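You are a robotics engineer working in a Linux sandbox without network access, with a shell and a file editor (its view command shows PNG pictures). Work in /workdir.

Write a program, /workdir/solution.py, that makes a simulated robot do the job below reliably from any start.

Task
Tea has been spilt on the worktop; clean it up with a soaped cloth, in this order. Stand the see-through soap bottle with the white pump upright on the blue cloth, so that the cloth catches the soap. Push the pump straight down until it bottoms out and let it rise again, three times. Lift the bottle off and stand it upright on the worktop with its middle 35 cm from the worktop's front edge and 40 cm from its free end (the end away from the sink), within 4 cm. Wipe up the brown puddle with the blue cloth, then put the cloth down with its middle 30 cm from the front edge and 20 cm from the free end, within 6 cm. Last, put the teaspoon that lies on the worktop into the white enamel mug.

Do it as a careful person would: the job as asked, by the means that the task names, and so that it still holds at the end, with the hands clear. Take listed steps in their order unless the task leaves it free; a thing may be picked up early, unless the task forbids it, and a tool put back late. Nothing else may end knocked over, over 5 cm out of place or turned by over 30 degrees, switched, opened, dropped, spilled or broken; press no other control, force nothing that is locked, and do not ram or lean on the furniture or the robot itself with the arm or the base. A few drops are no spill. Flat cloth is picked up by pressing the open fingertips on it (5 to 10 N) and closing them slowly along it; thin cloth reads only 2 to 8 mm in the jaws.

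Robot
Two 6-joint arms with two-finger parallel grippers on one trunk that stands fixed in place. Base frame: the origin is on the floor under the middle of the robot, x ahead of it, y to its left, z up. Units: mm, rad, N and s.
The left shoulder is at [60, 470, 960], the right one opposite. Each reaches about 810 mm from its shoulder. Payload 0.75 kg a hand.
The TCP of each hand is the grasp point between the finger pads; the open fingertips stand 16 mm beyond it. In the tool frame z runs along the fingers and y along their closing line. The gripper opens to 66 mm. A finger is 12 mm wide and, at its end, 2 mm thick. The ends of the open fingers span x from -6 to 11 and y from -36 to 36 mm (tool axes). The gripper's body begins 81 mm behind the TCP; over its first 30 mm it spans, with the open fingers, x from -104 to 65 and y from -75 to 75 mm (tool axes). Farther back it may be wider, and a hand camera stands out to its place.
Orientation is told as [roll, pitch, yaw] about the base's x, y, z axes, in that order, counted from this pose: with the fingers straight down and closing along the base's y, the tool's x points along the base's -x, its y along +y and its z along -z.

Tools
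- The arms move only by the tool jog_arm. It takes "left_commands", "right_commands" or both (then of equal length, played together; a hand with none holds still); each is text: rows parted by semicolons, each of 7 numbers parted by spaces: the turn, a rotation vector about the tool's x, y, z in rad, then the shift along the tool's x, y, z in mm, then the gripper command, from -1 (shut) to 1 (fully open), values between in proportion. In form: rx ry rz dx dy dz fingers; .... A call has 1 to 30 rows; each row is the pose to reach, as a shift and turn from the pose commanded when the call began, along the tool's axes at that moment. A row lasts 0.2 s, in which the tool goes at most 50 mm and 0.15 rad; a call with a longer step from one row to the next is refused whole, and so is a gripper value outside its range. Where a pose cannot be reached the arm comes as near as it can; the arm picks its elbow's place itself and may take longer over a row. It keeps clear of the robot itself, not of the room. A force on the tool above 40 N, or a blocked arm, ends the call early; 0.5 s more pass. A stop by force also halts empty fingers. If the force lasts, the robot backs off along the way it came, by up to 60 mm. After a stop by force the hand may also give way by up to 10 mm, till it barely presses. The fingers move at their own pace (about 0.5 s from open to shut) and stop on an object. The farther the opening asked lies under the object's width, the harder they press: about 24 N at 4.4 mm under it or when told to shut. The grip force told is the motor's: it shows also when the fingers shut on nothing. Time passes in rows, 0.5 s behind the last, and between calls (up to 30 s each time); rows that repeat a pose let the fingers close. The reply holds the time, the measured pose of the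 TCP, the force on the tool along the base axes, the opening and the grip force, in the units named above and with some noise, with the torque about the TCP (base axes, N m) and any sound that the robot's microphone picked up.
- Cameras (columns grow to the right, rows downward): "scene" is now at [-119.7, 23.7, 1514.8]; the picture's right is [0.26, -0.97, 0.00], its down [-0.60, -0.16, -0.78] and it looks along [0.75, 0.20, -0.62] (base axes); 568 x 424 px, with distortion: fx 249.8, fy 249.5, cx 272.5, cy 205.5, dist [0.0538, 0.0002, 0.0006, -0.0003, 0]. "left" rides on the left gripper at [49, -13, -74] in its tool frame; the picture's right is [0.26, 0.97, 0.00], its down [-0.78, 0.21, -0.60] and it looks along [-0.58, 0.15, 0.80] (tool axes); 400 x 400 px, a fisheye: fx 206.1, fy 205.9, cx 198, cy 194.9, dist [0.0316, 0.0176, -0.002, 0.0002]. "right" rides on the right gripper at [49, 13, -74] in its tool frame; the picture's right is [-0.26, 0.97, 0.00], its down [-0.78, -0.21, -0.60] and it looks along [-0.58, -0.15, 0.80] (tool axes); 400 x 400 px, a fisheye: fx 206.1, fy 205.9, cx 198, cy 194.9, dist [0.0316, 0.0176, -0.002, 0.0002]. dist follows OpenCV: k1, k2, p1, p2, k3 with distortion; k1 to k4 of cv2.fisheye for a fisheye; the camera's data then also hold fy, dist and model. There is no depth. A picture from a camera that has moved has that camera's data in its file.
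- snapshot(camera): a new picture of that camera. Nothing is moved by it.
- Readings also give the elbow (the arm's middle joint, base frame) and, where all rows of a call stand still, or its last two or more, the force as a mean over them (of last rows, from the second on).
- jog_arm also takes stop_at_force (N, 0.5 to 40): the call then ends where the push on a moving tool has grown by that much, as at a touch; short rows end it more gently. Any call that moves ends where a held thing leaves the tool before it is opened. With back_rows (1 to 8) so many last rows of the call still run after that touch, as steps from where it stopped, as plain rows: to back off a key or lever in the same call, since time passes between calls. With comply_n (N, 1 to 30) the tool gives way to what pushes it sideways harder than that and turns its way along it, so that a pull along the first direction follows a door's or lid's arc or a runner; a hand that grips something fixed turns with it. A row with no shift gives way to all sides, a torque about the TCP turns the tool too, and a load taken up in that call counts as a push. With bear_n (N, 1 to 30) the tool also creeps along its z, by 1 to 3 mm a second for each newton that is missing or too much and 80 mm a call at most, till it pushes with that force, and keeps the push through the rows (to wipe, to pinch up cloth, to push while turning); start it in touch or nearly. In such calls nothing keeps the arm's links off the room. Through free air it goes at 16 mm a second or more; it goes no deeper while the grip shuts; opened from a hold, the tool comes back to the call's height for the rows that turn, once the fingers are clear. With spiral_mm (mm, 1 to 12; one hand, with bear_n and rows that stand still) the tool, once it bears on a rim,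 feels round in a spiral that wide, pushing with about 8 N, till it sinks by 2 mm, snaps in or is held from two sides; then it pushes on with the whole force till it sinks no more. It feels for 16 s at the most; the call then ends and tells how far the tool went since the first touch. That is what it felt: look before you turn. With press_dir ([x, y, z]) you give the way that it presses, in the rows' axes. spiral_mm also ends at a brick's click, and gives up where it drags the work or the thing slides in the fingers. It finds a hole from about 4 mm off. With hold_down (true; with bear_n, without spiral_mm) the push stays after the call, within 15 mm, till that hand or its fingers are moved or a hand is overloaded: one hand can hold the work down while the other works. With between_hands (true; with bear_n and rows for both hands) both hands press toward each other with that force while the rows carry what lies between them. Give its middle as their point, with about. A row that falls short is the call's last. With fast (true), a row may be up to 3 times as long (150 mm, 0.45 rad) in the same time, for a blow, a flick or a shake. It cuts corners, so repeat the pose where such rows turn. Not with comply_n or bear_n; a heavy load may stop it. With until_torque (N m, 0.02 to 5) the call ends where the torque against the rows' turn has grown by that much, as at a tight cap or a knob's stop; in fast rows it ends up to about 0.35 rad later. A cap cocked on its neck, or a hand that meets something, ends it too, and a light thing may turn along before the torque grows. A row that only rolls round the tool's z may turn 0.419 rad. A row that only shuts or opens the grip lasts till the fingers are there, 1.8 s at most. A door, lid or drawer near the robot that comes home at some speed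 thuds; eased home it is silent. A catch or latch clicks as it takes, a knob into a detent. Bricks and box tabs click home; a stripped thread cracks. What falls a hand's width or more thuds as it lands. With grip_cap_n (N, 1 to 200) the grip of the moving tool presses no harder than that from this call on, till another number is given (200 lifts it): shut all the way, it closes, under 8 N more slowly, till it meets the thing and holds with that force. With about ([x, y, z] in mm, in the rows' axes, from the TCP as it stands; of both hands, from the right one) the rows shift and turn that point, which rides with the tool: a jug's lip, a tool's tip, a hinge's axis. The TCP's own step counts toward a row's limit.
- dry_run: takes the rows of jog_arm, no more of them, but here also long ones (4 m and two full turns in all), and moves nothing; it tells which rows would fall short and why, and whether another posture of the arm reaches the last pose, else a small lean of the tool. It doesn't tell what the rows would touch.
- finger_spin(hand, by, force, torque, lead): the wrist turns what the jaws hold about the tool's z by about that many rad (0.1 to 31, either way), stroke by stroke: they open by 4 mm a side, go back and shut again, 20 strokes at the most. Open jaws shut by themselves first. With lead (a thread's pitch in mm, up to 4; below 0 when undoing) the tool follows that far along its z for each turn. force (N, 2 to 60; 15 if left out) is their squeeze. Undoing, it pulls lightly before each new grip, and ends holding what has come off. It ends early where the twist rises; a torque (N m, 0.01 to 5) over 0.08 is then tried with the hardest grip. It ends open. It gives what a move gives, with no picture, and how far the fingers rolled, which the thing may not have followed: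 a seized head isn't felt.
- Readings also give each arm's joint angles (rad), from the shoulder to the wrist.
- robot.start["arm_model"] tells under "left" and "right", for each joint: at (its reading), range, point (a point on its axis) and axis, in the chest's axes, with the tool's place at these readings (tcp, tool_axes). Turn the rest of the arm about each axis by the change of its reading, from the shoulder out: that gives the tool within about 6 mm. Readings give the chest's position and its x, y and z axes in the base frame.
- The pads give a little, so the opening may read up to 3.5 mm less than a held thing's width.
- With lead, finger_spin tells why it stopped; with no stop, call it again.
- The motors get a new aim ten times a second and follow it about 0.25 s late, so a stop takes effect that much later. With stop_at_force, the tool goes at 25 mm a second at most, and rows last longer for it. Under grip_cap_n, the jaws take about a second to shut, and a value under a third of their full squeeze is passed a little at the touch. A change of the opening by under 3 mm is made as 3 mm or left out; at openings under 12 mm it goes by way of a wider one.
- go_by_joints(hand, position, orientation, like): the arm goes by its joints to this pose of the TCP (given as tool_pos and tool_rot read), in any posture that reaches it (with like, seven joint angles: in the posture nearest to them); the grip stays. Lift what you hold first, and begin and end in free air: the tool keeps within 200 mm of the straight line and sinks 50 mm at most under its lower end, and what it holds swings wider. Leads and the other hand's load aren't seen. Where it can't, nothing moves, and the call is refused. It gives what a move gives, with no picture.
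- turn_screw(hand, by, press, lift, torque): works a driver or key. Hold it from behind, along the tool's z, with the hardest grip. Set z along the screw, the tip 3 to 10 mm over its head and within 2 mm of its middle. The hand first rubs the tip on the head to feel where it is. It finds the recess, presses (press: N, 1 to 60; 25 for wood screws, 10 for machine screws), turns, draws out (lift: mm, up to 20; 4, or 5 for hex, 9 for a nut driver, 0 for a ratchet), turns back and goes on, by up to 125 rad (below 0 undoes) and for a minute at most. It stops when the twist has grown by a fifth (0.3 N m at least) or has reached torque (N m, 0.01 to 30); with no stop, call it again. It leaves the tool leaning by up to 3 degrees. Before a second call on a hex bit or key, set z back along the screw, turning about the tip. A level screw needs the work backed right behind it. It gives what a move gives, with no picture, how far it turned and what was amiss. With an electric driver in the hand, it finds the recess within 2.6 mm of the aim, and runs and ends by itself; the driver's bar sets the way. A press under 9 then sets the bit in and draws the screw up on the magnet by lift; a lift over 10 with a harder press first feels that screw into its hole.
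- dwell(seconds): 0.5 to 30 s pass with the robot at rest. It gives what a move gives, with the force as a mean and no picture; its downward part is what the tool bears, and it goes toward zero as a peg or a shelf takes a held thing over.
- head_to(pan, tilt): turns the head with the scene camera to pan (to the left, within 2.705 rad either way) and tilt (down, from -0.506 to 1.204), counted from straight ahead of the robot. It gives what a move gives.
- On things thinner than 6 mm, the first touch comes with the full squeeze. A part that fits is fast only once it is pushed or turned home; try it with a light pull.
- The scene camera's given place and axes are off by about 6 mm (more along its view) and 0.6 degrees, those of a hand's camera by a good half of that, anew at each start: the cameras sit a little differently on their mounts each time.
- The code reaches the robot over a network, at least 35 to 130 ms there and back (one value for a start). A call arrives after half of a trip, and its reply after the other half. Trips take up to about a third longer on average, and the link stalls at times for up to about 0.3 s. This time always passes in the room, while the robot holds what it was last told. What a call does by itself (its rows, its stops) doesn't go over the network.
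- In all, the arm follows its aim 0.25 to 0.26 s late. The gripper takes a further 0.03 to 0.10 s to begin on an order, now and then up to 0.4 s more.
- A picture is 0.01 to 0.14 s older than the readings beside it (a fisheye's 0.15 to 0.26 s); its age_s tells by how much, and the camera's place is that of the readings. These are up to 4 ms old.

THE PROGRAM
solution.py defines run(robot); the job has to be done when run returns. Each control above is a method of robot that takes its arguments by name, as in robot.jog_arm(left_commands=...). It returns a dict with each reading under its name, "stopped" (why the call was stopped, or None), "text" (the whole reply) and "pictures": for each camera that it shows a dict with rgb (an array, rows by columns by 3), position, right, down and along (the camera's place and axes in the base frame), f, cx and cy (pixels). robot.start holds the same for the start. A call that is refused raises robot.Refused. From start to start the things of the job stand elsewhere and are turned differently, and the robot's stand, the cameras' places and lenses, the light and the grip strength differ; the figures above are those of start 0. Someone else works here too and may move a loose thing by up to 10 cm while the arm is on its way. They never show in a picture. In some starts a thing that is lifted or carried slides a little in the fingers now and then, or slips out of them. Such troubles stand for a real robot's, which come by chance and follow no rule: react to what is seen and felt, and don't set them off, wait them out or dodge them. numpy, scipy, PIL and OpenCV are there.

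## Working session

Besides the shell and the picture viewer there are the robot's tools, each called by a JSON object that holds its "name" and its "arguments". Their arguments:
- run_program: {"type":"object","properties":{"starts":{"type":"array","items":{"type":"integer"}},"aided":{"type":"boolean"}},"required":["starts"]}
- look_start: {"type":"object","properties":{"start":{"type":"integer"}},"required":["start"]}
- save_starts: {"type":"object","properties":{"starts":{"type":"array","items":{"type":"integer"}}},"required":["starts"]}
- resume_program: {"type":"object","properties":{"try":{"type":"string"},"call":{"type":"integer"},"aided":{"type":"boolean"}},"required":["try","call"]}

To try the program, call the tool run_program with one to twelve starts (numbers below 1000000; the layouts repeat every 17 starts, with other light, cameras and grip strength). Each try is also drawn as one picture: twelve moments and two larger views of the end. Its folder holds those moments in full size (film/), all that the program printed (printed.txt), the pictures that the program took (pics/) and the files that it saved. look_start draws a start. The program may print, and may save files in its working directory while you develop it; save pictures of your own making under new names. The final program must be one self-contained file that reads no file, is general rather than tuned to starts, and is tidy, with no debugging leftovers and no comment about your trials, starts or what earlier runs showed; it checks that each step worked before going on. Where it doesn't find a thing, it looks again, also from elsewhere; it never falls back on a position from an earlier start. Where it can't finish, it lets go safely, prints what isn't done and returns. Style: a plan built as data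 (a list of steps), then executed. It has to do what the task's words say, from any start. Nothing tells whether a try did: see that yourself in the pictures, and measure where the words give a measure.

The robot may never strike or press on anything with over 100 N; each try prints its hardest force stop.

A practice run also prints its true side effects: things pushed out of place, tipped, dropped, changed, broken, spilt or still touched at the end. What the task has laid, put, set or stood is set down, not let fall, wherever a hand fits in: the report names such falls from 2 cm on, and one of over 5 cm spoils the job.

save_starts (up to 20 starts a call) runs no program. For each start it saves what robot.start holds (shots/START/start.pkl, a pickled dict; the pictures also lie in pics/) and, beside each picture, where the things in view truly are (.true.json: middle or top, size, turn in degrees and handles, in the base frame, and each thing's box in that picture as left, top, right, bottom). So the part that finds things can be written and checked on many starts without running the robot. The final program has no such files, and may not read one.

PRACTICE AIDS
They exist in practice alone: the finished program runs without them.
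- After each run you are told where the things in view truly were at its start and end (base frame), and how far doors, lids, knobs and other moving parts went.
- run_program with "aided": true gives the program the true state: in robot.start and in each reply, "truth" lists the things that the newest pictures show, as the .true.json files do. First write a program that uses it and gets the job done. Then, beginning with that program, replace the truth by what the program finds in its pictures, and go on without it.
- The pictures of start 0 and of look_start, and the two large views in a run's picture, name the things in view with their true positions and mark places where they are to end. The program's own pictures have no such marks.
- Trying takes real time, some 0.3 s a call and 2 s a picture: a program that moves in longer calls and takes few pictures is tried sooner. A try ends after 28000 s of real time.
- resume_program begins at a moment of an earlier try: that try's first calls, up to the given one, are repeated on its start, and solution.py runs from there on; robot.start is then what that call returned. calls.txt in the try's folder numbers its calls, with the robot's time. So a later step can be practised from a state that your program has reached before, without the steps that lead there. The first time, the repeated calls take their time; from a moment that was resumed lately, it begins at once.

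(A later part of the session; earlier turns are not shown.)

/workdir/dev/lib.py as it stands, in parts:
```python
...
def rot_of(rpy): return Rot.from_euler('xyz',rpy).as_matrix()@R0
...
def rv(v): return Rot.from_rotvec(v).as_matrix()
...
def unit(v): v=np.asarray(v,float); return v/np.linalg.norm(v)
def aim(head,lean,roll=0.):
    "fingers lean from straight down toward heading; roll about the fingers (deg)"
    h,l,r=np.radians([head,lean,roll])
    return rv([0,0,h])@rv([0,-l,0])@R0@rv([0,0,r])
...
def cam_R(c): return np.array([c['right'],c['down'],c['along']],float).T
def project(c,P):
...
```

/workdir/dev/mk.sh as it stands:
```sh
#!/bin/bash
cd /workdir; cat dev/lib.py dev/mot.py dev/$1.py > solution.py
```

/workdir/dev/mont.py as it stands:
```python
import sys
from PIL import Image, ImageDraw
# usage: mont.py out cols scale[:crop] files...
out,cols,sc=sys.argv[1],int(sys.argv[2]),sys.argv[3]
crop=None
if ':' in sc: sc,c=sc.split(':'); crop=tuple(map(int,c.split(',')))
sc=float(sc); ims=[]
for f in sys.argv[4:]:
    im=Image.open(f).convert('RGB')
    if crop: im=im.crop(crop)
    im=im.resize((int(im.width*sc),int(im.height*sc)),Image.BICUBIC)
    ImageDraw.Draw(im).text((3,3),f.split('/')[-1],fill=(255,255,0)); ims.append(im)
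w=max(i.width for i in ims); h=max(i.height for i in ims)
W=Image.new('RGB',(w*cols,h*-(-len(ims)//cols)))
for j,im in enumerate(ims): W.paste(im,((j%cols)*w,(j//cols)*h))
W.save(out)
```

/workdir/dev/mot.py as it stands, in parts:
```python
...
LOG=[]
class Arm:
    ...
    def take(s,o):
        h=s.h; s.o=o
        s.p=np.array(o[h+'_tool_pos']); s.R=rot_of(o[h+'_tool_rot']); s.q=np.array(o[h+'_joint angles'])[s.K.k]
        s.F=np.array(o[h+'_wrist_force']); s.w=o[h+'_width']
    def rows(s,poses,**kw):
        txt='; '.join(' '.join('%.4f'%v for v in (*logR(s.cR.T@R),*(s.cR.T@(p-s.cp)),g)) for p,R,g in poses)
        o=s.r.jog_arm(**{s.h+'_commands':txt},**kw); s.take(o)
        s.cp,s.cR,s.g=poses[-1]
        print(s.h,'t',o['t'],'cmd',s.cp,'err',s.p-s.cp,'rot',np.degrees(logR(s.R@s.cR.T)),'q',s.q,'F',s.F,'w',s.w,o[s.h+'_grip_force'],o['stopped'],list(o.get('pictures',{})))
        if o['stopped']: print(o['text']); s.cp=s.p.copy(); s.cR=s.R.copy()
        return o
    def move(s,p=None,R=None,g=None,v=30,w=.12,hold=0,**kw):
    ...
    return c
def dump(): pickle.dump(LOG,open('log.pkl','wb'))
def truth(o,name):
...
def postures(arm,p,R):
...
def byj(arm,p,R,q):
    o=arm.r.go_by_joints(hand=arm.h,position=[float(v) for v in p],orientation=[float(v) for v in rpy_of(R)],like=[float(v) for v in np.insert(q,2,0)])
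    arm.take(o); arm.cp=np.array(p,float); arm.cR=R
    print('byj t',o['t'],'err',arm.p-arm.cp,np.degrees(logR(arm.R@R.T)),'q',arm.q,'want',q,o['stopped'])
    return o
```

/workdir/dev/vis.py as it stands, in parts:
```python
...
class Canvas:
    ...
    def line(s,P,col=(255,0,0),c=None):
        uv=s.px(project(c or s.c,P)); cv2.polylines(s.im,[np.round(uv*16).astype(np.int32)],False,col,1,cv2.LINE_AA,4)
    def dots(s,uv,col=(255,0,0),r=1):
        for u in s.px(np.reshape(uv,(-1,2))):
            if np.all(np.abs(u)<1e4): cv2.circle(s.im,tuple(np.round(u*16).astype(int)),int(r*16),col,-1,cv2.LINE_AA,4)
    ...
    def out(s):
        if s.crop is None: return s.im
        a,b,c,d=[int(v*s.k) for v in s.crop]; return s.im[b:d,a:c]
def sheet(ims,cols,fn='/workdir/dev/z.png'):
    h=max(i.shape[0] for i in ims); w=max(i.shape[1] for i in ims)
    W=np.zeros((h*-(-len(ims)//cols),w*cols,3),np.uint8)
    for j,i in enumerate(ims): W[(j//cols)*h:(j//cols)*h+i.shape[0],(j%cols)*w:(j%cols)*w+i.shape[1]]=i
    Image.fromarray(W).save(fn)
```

```bash
cd /workdir/runs; python3 /workdir/dev/mont.py /workdir/dev/z.png 5 0.9 $(for s in 0 2 5 8; do ls 003_start$s/pics/*_left.png 003_start$s/pics/*_right.png | grep -v /000; done)
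```

```text
(no output)
```

View /workdir/dev/z.png

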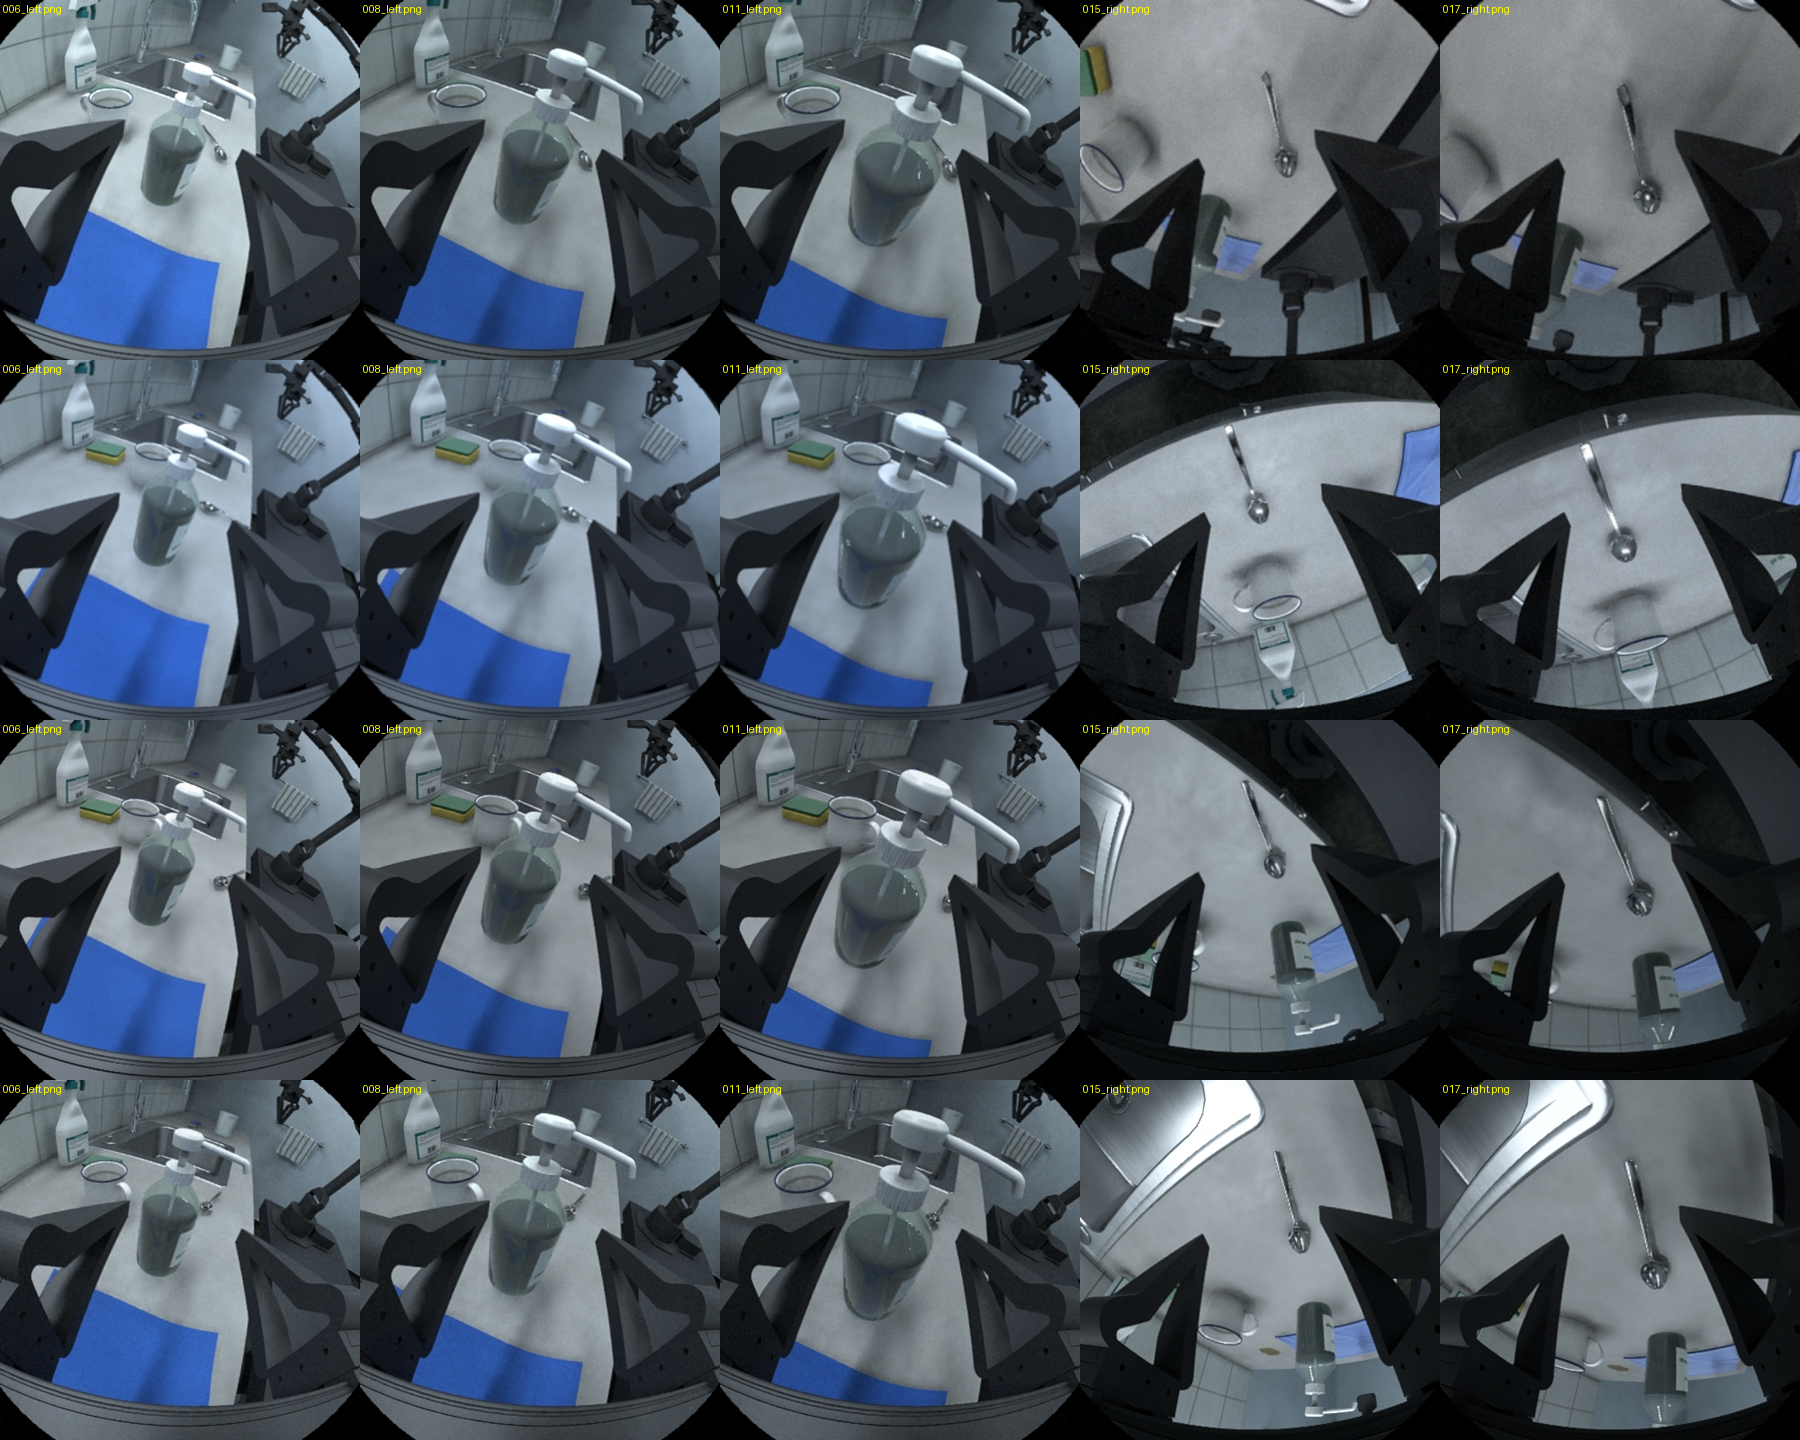

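```bash
cd /workdir/dev; cat > fit.py <<'E'
from vis import *
UP=np.array([0,0,1.])
class Edges:
    def __init__(s,c,blur):
        L=np.log(cv2.GaussianBlur(c['rgb'].astype(np.float32),(0,0),blur)+20)
        s.g=np.dstack([cv2.Scharr(L,-1,1,0),cv2.Scharr(L,-1,0,1)])*(blur*2.5/32)
    def across(s,uv,n,sign):
        uv=uv.astype(np.float32)
        gx=cv2.remap(np.ascontiguousarray(s.g[...,:3]),uv[...,0],uv[...,1],cv2.INTER_LINEAR); gy=cv2.remap(np.ascontiguousarray(s.g[...,3:]),uv[...,0],uv[...,1],cv2.INTER_LINEAR)
        a=gx*n[:,:1]+gy*n[:,1:]; t=gy*n[:,:1]-gx*n[:,1:]
        A=np.sqrt((a*a).mean(-1)); T=np.sqrt((t*t).mean(-1))
        A=np.where(sign*a.mean(-1)>0,0.3*A,A)
        r=np.maximum(A-T,0)
        return r/(r+.2)
def arc(r,z,a0,a1,n):
    a=np.linspace(a0,a1,n+2)[1:-1]; o=np.c_[np.cos(a),np.sin(a),0*a]
    return r*o+[0,0,z],np.c_[-o[:,1],o[:,0],0*a],o
def sides(r,z0,z1,eye,n):
    a=np.arctan2(eye[1],eye[0]); h=np.arccos(r/np.hypot(*eye[:2])); P=[];O=[]
    for b in (a-h,a+h):
        o=np.array([np.cos(b),np.sin(b),0]); P.append(r*o+np.linspace(z0,z1,n)[:,None]*UP); O.append(np.tile(o,(n,1)))
    return np.vstack(P),np.tile(UP,(2*n,1)),np.vstack(O)
def tube(a,b,r,eye,n):
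    a,b=np.array(a,float),np.array(b,float); t=unit(b-a); o=unit(np.cross(t,eye-a)); C=np.linspace(a,b,n)
    return np.vstack([C+r*o,C-r*o]),np.tile(t,(2*n,1)),np.vstack([np.tile(o,(n,1)),np.tile(-o,(n,1))])
D0=dict(rb=35.7,rf=33,zf=2,rc=16,zc0=151,rh=15,zh0=190,zh1=201,rt=12.5,rs=5,nz0=197,nx=65,nz1=190,rn=3.7,tz=180,tx=67)
def bottle(eye,D):
    a=np.arctan2(eye[1],eye[0]); pi=np.pi
    parts=[(sides(D['rb'],15,110,eye,16),-1),(arc(D['rf'],D['zf'],a-1.2,a+1.2,12),-1),
      (sides(D['rc'],D['zc0']+2,165,eye,4),0),(arc(D['rc'],D['zc0'],a-1.3,a+1.3,10),1),(arc(D['rc'],166.5,a+1.4,a+2.5,4),1),(arc(D['rc'],166.5,a-2.5,a-1.4,4),1),(arc(D['rc']-.5,166.5,a-1.3,a+1.3,8),1),
      (sides(D['rh'],D['zh0']+2,D['zh1']-1,eye,4),0),(arc(D['rh'],D['zh0'],a-1.3,a+1.3,10),0),(arc(D['rt'],204,a+1.9,a+2*pi-1.9,10),1),
      (sides(D['rs'],169,182,eye,4),0),
      (tube([20,0,D['nz0']],[D['nx']-5,0,D['nz1']],D['rn'],eye,10),1),(tube([D['nx'],0,D['nz1']-3],[D['tx'],0,D['tz']],D['rn'],eye,3),0)]
    P,T,O=[np.vstack([p[0][k] for p in parts]) for k in range(3)]
    return P,T,O,np.concatenate([np.full(len(p[0][0]),p[1]) for p in parts])
PIV=np.array([0,0,160.])
def place(th,P):
    th=np.atleast_2d(th); R=(Rot.from_rotvec(np.c_[th[:,3:5],0*th[:,0]])*Rot.from_rotvec(th[:,5:]*UP)).as_matrix()
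    return np.einsum('nij,mj->nmi',R,P-PIV)+th[:,None,:3]
def eye_in(th,c):
    R=(Rot.from_rotvec([*th[3:5],0])*Rot.from_rotvec(th[5]*UP)).as_matrix()
    return R.T@(c['position']-th[:3])+PIV
def normals(c,P,PT,PO):
    u=project(c,P); t=project(c,PT)-u; o=project(c,PO)-u
    n=np.c_[t[:,1],-t[:,0]]; n/=np.linalg.norm(n,axis=1)[:,None]+1e-9
    return n*np.where((n*o).sum(1)<0,-1,1)[:,None]
def scorer(c,E,th,D):
    P,T,O,sg=bottle(eye_in(th,c),D)
    n=normals(c,place(th,P)[0],place(th,P+T*.5)[0],place(th,P+O*.5)[0])
    return lambda X:E.across(project(c,place(X,P)),n,sg).mean(1)
def cem(score,mean,cov,n,it,rng):
    for _ in range(it):
        X=rng.multivariate_normal(mean,cov,n); X[0]=mean; s=score(X); k=np.argsort(-s)[:max(12,n//40)]
        d=X[k]-X[k].mean(0); mean=X[k[:len(k)//2]].mean(0); cov=.25*cov+.75*d.T@d/len(k)
    return mean,cov,score(mean[None])[0]
def fit_bottle(c,th,D=D0,sig=(10,10,10,.05,.05,.1)):
    rng=np.random.default_rng(0); cov=np.diag(np.square(sig)); th=np.array(th,float)
    for blur,n,it,fl in ((2.5,3000,3,1),(1.5,1000,4,1.),(.8,600,8,.5)):
        cov=cov+np.diag(np.square(np.array([1,1,1,.008,.008,.02])*fl))
        th,cov,s=cem(scorer(c,Edges(c,blur),th,D),th,cov,n,it,rng)
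    return th,s
E
cat > t4.py <<'E'
from fit import *
import glob
np.set_printoptions(precision=1,suppress=True,linewidth=150)
V=[]
for f in sorted(glob.glob('../runs/003*/log.pkl')):
    L=pickle.load(open(f,'rb')); b=[t for t in L[0]['truth'] if t['name']=='soap pump bottle'][0]['centre']
    for e in L:
        if e['cam']=='left': V.append([e['pic'],np.array([b[0],b[1],1070,0,0,np.pi]),None])
D=dict(D0)
for rnd in range(3):
    for v in V:
        t=time.time(); v[2],s=fit_bottle(v[0],v[1],D); 
        if rnd==2: print(v[2][:3]-v[1][:3],np.degrees(v[2][3:]),round(s,3),round(time.time()-t,2))
    Es=[Edges(v[0],.8) for v in V]
    for rep in range(2):
      for k in D:
        if k in('rc',): continue
        vals=D[k]+np.arange(-3,3.1,.25)*(2 if k in('nx','tx','tz','nz1','zf') else 1)
        sc=[np.mean([scorer(v[0],E,v[2],{**D,k:x})(v[2][None])[0] for v,E in zip(V,Es)]) for x in vals]
        D[k]=float(vals[np.argmax(sc)])
    print(D)
ims=[]
for v in V[2::3]+V[0::6]:
    C=Canvas(v[0],3,(130,35,350,285)); C.dots(project(v[0],place(v[2],bottle(eye_in(v[2],v[0]),D)[0])[0]),r=1.3); ims.append(C.out())
sheet(ims[:3],3)
E
time python3 t4.py
```

```text
{'rb': 35.45, 'rf': 33.5, 'zf': 2.5, 'rc': 16, 'zc0': 151.25, 'rh': 14.25, 'zh0': 189.5, 'zh1': 202.25, 'rt': 13.0, 'rs': 4.25, 'nz0': 195.75, 'nx': 66.5, 'nz1': 191.0, 'rn': 2.7, 'tz': 186.5, 'tx': 70.0}
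{'rb': 35.45, 'rf': 33.75, 'zf': 2.5, 'rc': 16, 'zc0': 151.75, 'rh': 14.25, 'zh0': 189.5, 'zh1': 202.5, 'rt': 13.0, 'rs': 4.25, 'nz0': 195.5, 'nx': 66.5, 'nz1': 191.0, 'rn': 2.7, 'tz': 187.5, 'tx': 68.5}
[-9.1 -8.5 -4. ] [ -0.2   0.7 200.4] 0.429 0.5
[-8.2 -9.   0.7] [ -0.1   0.4 201.8] 0.44 0.51
[-7.1 -8.1  2.1] [  0.1   0.2 198.2] 0.463 0.52
[-2.7 -3.9 -7. ] [ -0.2  -1.5 198.3] 0.421 0.49
[-2.2 -4.4 -5.2] [ -0.1  -1.7 199.7] 0.426 0.5
[-0.7 -4.3 -5.3] [  0.2  -1.7 196.8] 0.433 0.5
[ 1.9 -4.4 -6.1] [  0.4  -2.6 201.8] 0.45 0.5
[ 2.6 -6.5 -3.7] [  0.5  -3.  200.7] 0.467 0.49
[ 1.3 -3.1 -2. ] [  0.7  -3.  201.2] 0.461 0.51
[ 4.1 -7.3  3.8] [ -2.5   1.1 203.9] 0.435 0.53
[ 4.4 -7.6  8.6] [ -2.9   0.5 204.3] 0.439 0.53
[ 3.4 -5.2  7.2] [ -2.4   0.8 200.3] 0.443 0.53
{'rb': 35.45, 'rf': 34.0, 'zf': 3.0, 'rc': 16, 'zc0': 152.0, 'rh': 14.25, 'zh0': 189.5, 'zh1': 202.5, 'rt': 13.25, 'rs': 4.25, 'nz0': 195.5, 'nx': 66.5, 'nz1': 191.0, 'rn': 2.7, 'tz': 187.5, 'tx': 68.5}
real	1m24.070s
user	1m42.160s
sys	0m1.286s
```

View /workdir/dev/z.png

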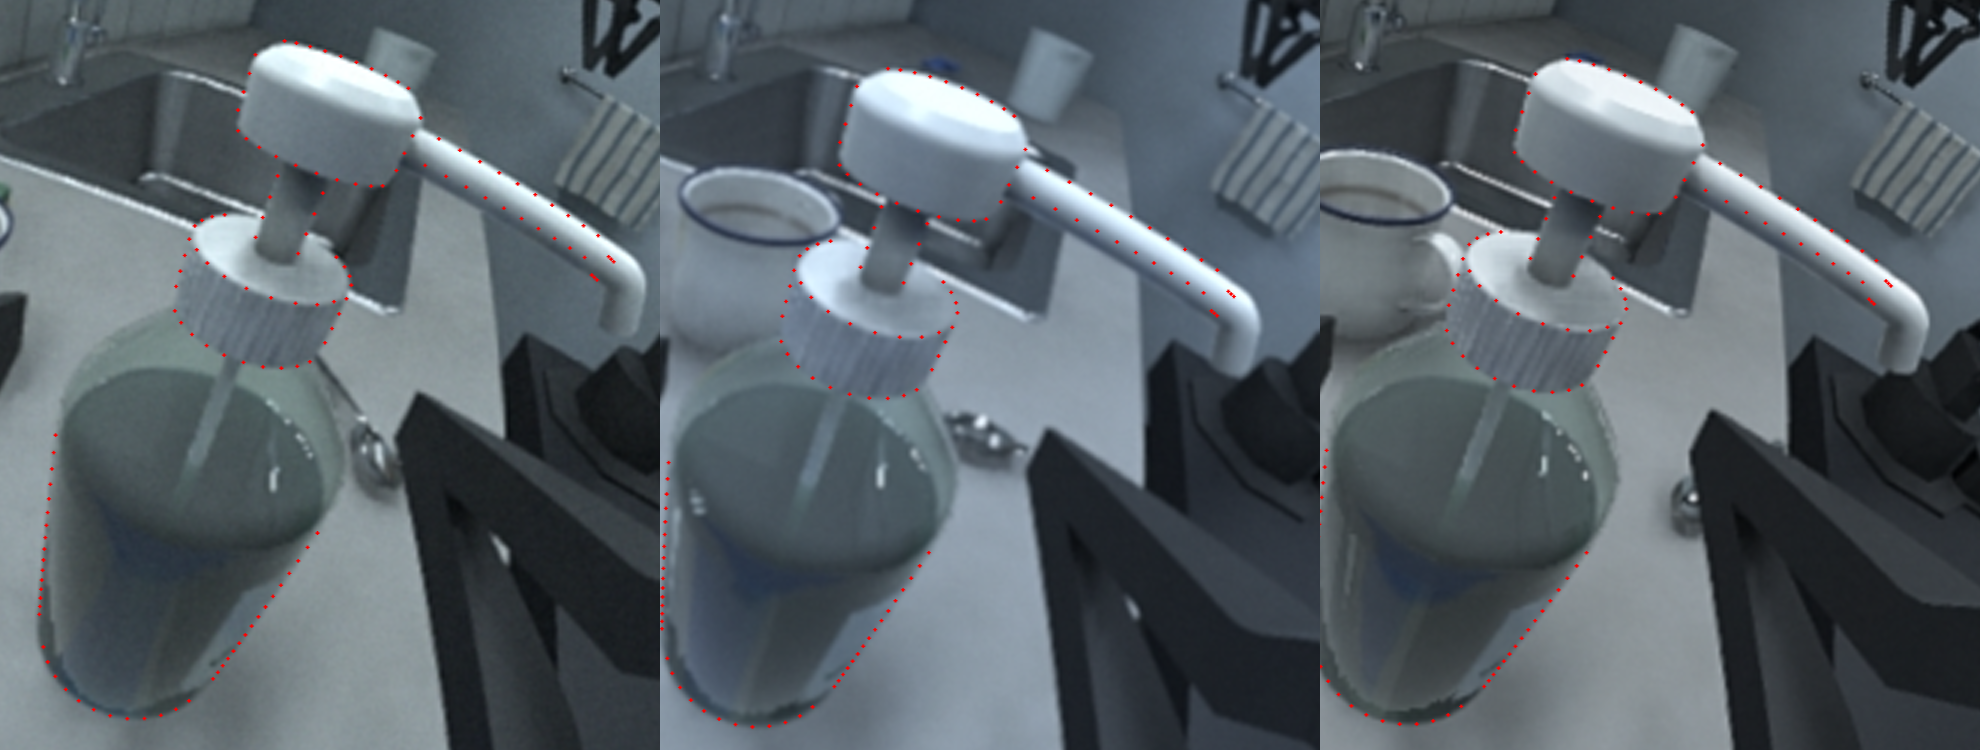

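```bash
cd /workdir/dev; cat > t5.py <<'E'
from fit import *
import glob
np.set_printoptions(precision=1,suppress=True,linewidth=150)
D={'rb': 35.5, 'rf': 34.0, 'zf': 3.0, 'rc': 16, 'zc0': 152.0, 'rh': 14.25, 'zh0': 189.5, 'zh1': 202.5, 'rt': 13.25, 'rs': 4.25, 'nz0': 195.5, 'nx': 66.5, 'nz1': 191.0, 'rn': 2.7, 'tz': 187.5, 'tx': 68.5}
ims=[]
for f in sorted(glob.glob('../runs/003*/log.pkl'))[:3]:
    L=pickle.load(open(f,'rb')); b=[t for t in L[0]['truth'] if t['name']=='soap pump bottle'][0]['centre']
    e=[e for e in L if e['tag']=='b70'][0]; c=e['pic']
    th,s=fit_bottle(c,[b[0],b[1],1070,0,0,np.pi],D); th[5]=np.pi
    X,Z=np.meshgrid(np.arange(-20,100,.2),np.arange(215,140,-.2)); P=np.dstack([X,0*X,Z])
    uv=project(c,place(th,P.reshape(-1,3))[0]).reshape(X.shape+(2,)).astype(np.float32)
    im=cv2.remap(c['rgb'],uv[...,0],uv[...,1],cv2.INTER_CUBIC); im[25::50,::4]=(255,0,0); im[::4,::50]=(255,0,0); ims.append(im)
for i in (0,5,8):
    s=pickle.load(open(f'../shots/{i}/start.pkl','rb')); c=s['pictures']['left']
    L=pickle.load(open(f'../runs/003_start{i}/log.pkl','rb')); e=[e for e in L if e['tag']=='b120'][0]; c=e['pic']
    p=np.array(e['read']['left_tool_pos']); R=rot_of(e['read']['left_tool_rot'])
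    C=Canvas(c,3,(100,110,300,230),1.5)
    for y in(-33,33):
        C.line(np.array([[6,y,-10],[6,y,16],[-6,y,16],[-6,y,-10]])@R.T+p)
    print((c['position']-p)@R, (cam_R(c).T@R*1000).ravel())
    ims.append(C.out())
sheet(ims,3)
E
time python3 t5.py
```

```text
[ 48.9 -12.5 -74.2] [ 256.7  966.5    0.2 -775.7  206.1 -596.4 -576.5  152.9  802.7]
[ 48.8 -13.6 -73.6] [ 257.4  966.3   -2.1 -774.9  205.1 -597.9 -577.3  155.5  801.6]
[ 49.  -12.2 -73.4] [ 256.8  966.4    1.7 -775.8  207.1 -596.  -576.5  151.7  802.9]
real	0m2.636s
user	0m4.327s
sys	0m0.260s
```

View /workdir/dev/z.png

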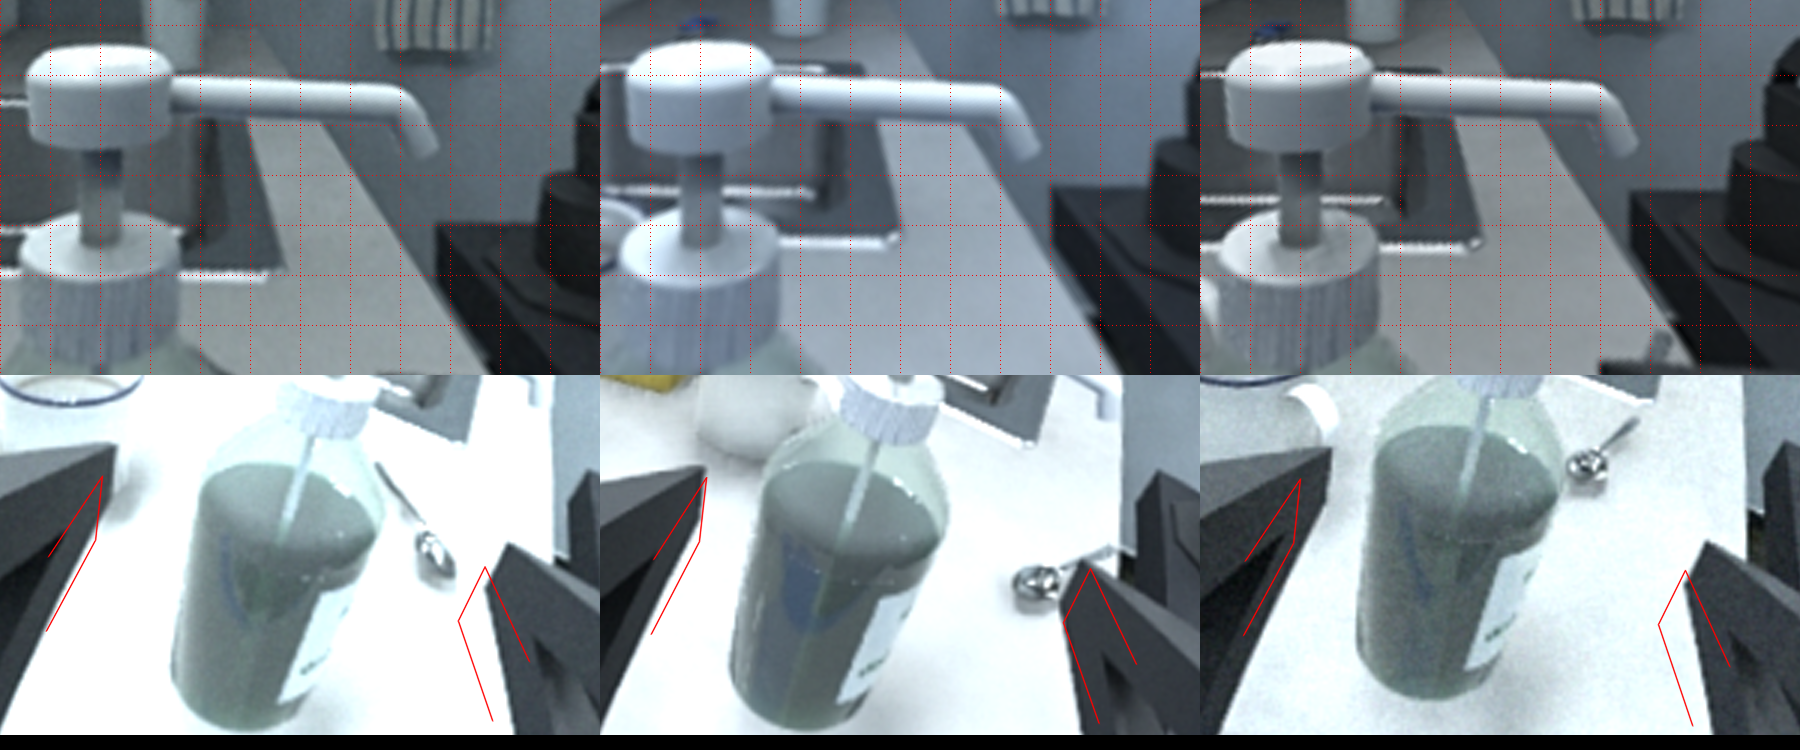

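```bash
cd /workdir/dev; cat > fing.py <<'E'
from fit import *
F0=dict(xb=8.,xc=-1.,yb=34.,ox=10.,oy=16.,xd=-6.,xe=0)
def fingers(F,w):
    P=[];T=[];O=[]
    for s in(-1,1):
        h=w/2-33
        B=np.array([F['xb'],s*(F['yb']+h),16]); B2=np.array([F['xb'],s*(33+h),16]); C=np.array([F['xc'],s*(33+h),16])
        A=np.array([F['ox'],s*(F['yb']+F['oy']+h),-14]); Dd=np.array([F['xd'],s*(33+h),-14])
        for a,b,n,o in((B,A,10,[1,0,1]),(B2,C,8,[0,-s,1]),(C,Dd,10,[-1,-s,0])):
            P.append(np.linspace(a,b,n+2)[1:-1]); T.append(np.tile(unit(b-a),(n,1))); O.append(np.tile(unit(o),(n,1)))
    return np.vstack(P),np.vstack(T),np.vstack(O)
def fscorer(c,E,p,R,w,F):
    P,T,O=fingers(F,w); W=lambda X:X@R.T+p
    n=normals(c,W(P),W(P+.5*T),W(P+.5*O))
    return lambda X:E.across(project(c,W(P[None]+X[:,None,:])),n,-np.ones(len(P))).mean(1)
def fit_fingers(c,p,R,w,F):
    rng=np.random.default_rng(0); th=np.zeros(3); cov=np.eye(3)*16
    for blur,n,it in((2.5,1000,2),(1.5,400,3),(.8,400,5)):
        th,cov,s=cem(fscorer(c,Edges(c,blur),p,R,w,F),th,cov+np.eye(3)*.5,n,it,rng)
    return th,s
if __name__=='__main__':
    import glob
    np.set_printoptions(precision=1,suppress=True,linewidth=150)
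    V=[]
    for i in range(17):
        s=pickle.load(open(f'../shots/{i}/start.pkl','rb'))
        for h in('left','right'): V.append([s['pictures'][h],np.array(s[h+'_tool_pos']),rot_of(s[h+'_tool_rot']),s[h+'_width'],None,f'{i}{h}'])
    for f in sorted(glob.glob('../runs/003*/log.pkl')):
        for e in pickle.load(open(f,'rb')):
            h=e['cam']; s=e['read']
            if e['tag'] in('b120','sp60'): V.append([e['pic'],np.array(s[h+'_tool_pos']),rot_of(s[h+'_tool_rot']),s[h+'_width'],None,f[-16:-8]+h])
    F=dict(F0); Es=[Edges(v[0],.8) for v in V]
    for rnd in range(4):
        for v in V:
            v[4],s=fit_fingers(*v[:4],F)
            if rnd==3: print(v[5],v[4],round(s,2),end=' | ')
        for rep in range(2):
          for k in('xc','yb','ox','oy','xd'):
            vals=F[k]+np.arange(-2,2.1,.25)
            sc=[np.mean([fscorer(v[0],E,*v[1:4],{**F,k:x})(v[4][None])[0] for v,E in zip(V,Es)]) for x in vals]
            F[k]=float(vals[np.argmax(sc)])
        print(F,np.median([v[4] for v in V],0),np.std([v[4] for v in V],0))
    ims=[]
    for v in V[-8:-2]:
        C=Canvas(v[0],3,(90,110,310,230),1.3); C.dots(project(v[0],(fingers(F,v[3])[0]+v[4])@v[2].T+v[1]),r=1.3); ims.append(C.out())
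    sheet(ims,3)
E
time python3 fing.py
```

```text
{'xb': 8.0, 'xc': -1.5, 'yb': 35.0, 'ox': 11.75, 'oy': 15.0, 'xd': -6.5, 'xe': 0} [ 0.1 -0.7  1.8] [3.  2.3 3. ]
{'xb': 8.0, 'xc': -2.0, 'yb': 35.0, 'ox': 12.5, 'oy': 14.25, 'xd': -6.75, 'xe': 0} [ 0.1 -0.7  0.9] [3.1 2.3 3.1]
{'xb': 8.0, 'xc': -2.0, 'yb': 34.75, 'ox': 13.0, 'oy': 14.0, 'xd': -7.0, 'xe': 0} [ 0.2 -0.7  0.2] [3.2 2.3 2.9]
0left [ 4.3  1.1 -0.3] 0.52 | 0right [-1.4 -0.7 -1.5] 0.62 | 1left [0.  1.6 0.1] 0.52 | 1right [-0.9 -0.4  0.3] 0.61 | 2left [-4.7 -0.7 -0.6] 0.59 | 2right [0.2 3.8 0. ] 0.6 | 3left [ 0.2 -3.7  2. ] 0.6 | 3right [-2.1 -1.3  1.4] 0.7 | 4left [3.6 3.1 0.1] 0.53 | 4right [ 1.4  3.7 -1.9] 0.58 | 5left [-2.4 -0.8  1.8] 0.55 | 5right [-0.5 -1.6  3.8] 0.62 | 6left [0.4 0.9 2.3] 0.5 | 6right [ 0.1  4.6 -2.5] 0.64 | 7left [-0.3 -1.3 -0.2] 0.65 | 7right [ 1.6 -2.8 -0.3] 0.64 | 8left [2.4 2.5 3.4] 0.53 | 8right [-0.5  2.1  0.4] 0.67 | 9left [ 1.5 -0.9 -1.1] 0.54 | 9right [ 2.5 -4.5 -1. ] 0.62 | 10left [ 4.4 -0.2  1.1] 0.52 | 10right [ 2.3 -2.2  2.2] 0.58 | 11left [ 3.9 -2.5 -5.5] 0.55 | 11right [ 7.8 -0.5 -5.2] 0.62 | 12left [ 3.9 -4.1 -6. ] 0.57 | 12right [-4.2 -1.7  2.4] 0.62 | 13left [-4.1  2.4 -1.3] 0.64 | 13right [-7.1 -2.7  4.3] 0.62 | 14left [-0.  -0.9 -4.7] 0.52 | 14right [-8.9  0.8  5.4] 0.65 | 15left [-0.5  2.2 -0.6] 0.58 | 15right [ 2.1 -0.9  0.8] 0.67 | 16left [ 3.5 -0.2 -7.3] 0.56 | 16right [ 2.1 -1.6  4. ] 0.65 | 3_start0left [ 4.3  1.5 -0.5] 0.63 | 3_start0right [-2.  -0.7 -1.9] 0.72 | 3_start2left [-4.2 -0.9 -0.4] 0.65 | 3_start2right [ 0.4  3.7 -0.1] 0.77 | 3_start5left [-1.7 -1.4  2.8] 0.66 | 3_start5right [-0.4 -2.   3.7] 0.69 | 3_start8left [2.4 3.4 4.9] 0.64 | 3_start8right [-0.1  2.7  0.5] 0.75 | {'xb': 8.0, 'xc': -2.0, 'yb': 34.5, 'ox': 13.5, 'oy': 13.5, 'xd': -7.0, 'xe': 0}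 [ 0.2 -0.7  0. ] [3.2 2.3 2.9]
real	1m2.245s
user	1m2.190s
sys	0m0.220s
```

View /workdir/dev/z.png

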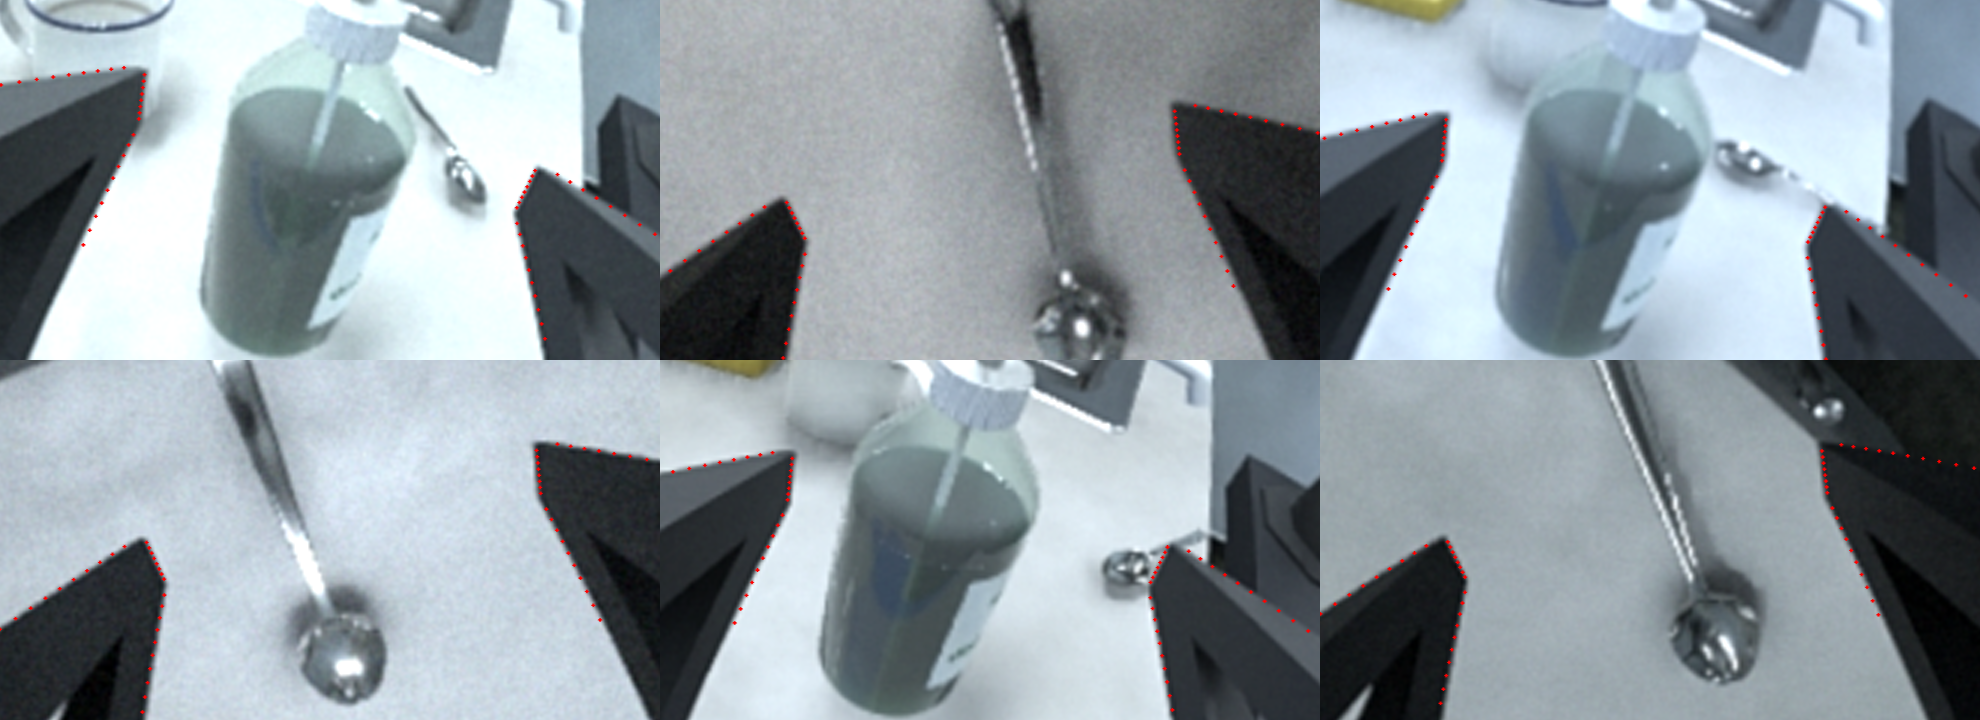

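```bash
cd /workdir; python3 - <<'E'
s=open('dev/mot.py').read()
s=s.replace("LOG=[]\n","LOG=[]\nMOV=[]\n_f=open('log.txt','w')\nimport builtins\ndef print(*a): builtins.print(*a,file=_f,flush=True)\n",1)
s=s.replace("        s.cp,s.cR,s.g=poses[-1]\n","        s.cp,s.cR,s.g=poses[-1]\n        MOV.append((s.h,s.cp,s.cR,s.p,s.R,s.q,s.F))\n")
s=s.replace("def dump(): pickle.dump(LOG,open('log.pkl','wb'))","def dump(): pickle.dump(LOG,open('log.pkl','wb')); pickle.dump(MOV,open('mov.pkl','wb'))")
s=s.replace("    print('byj t'","    MOV.append((arm.h,arm.cp,arm.cR,arm.p,arm.R,arm.q,arm.F))\n    print('byj t'")
open('dev/mot.py','w').write(s)
E
cat > dev/e3.py <<'E'
def run(robot):
    L=Arm(robot,'left'); rng=np.random.default_rng(1)
    for p,R,j in (([450,300,1120],aim(-60,78,180),1),([600,250,1120],aim(-55,78,180),1),([560,300,1020],aim(-20,30,0),0)):
        p=np.array(p,float)
        Q=postures(L,p,R); q=min(Q,key=lambda q:np.abs(q[3:]).max()+abs(q[3])*.1) if j else min(Q,key=lambda q:abs(q[3]))
        byj(L,p,R,q)
        o=robot.dwell(seconds=1.0); L.take(o); print('dwell',L.p-L.cp)
        for k in range(14):
            d=rng.normal(size=3)*[20,20,20]
            L.move(p+d,rv(rng.normal(size=3)*.04)@R)
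        L.move(p,R)
        for k in (5,10,15,20,25,30,25,20,15,10,5,0): L.move(p+[0,0,k])
        o=robot.dwell(seconds=2.0); L.take(o); print('dwell',L.p-L.cp)
        L.move(p+[0,0,30])
        byj(L,p+[0,0,30],R,L.q)
        L.move(p+[0,0,30])
    dump()
E
dev/mk.sh e3
```

```text
(no output)
```

{"name": "run_program", "arguments": {"starts": [3]}}

```text
start 3: the program ran to its end; ended at 103 s after 99 calls; force stops 0; side effects: none; picture: runs/004_start3/film.png
truly, at the start (base frame, mm): soap pump bottle middle [450.0, 120.0, 991.0], turned 90.0 degrees; microfibre cloth middle [446.0, 341.0, 913.0], its own corners [[589.0, 215.0, 913.0], [575.0, 474.0, 913.0], [312.0, 463.0, 913.0], [327.0, 204.0, 914.0]], 100% lying open; soap pump middle [441.0, 120.0, 1104.0], slid to -0.0 (shut 0.0, open 13.0); left sink unit worktop top [588.0, 193.0, 910.0], turned -90.0 degrees; teaspoon middle [387.0, -5.0, 917.0], turned -18.0 degrees; enamel mug middle [560.0, -33.0, 950.0], turned 133.0 degrees; soap pump collar middle [450.0, 120.0, 997.0], turned 90.0 degrees; tap spout middle [750.0, -480.0, 1182.0], turned to 0.0 degrees (shut 0.0, open 60.0)
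truly, at the end (base frame, mm): soap pump bottle middle [450.0, 120.0, 991.0], turned 90.0 degrees; microfibre cloth middle [446.0, 341.0, 913.0], its own corners [[589.0, 215.0, 913.0], [575.0, 474.0, 913.0], [312.0, 463.0, 913.0], [327.0, 204.0, 914.0]], 100% lying open; soap pump middle [441.0, 120.0, 1104.0], slid to -0.0 (shut 0.0, open 13.0); left sink unit worktop top [588.0, 193.0, 910.0], turned -90.0 degrees; teaspoon middle [387.0, -5.0, 917.0], turned -18.0 degrees; enamel mug middle [560.0, -33.0, 950.0], turned 133.0 degrees; soap pump collar middle [450.0, 120.0, 997.0], turned 90.0 degrees; sponge middle [698.0, -80.0, 926.0]
truly, parts that move: soap pump slides from 0 (shut) to 13 (open) mm: -0 at the start, -0 to -0 on the way, -0 at the end; tap spout turns from 0 (shut) to 60 (open) degrees: 0 at the start, 0 to 0 on the way, 0 at the end; glass cleaner trigger turns from 0 (shut) to 20 (open) degrees: -0 at the start, -0 to -0 on the way, -0 at the end
```

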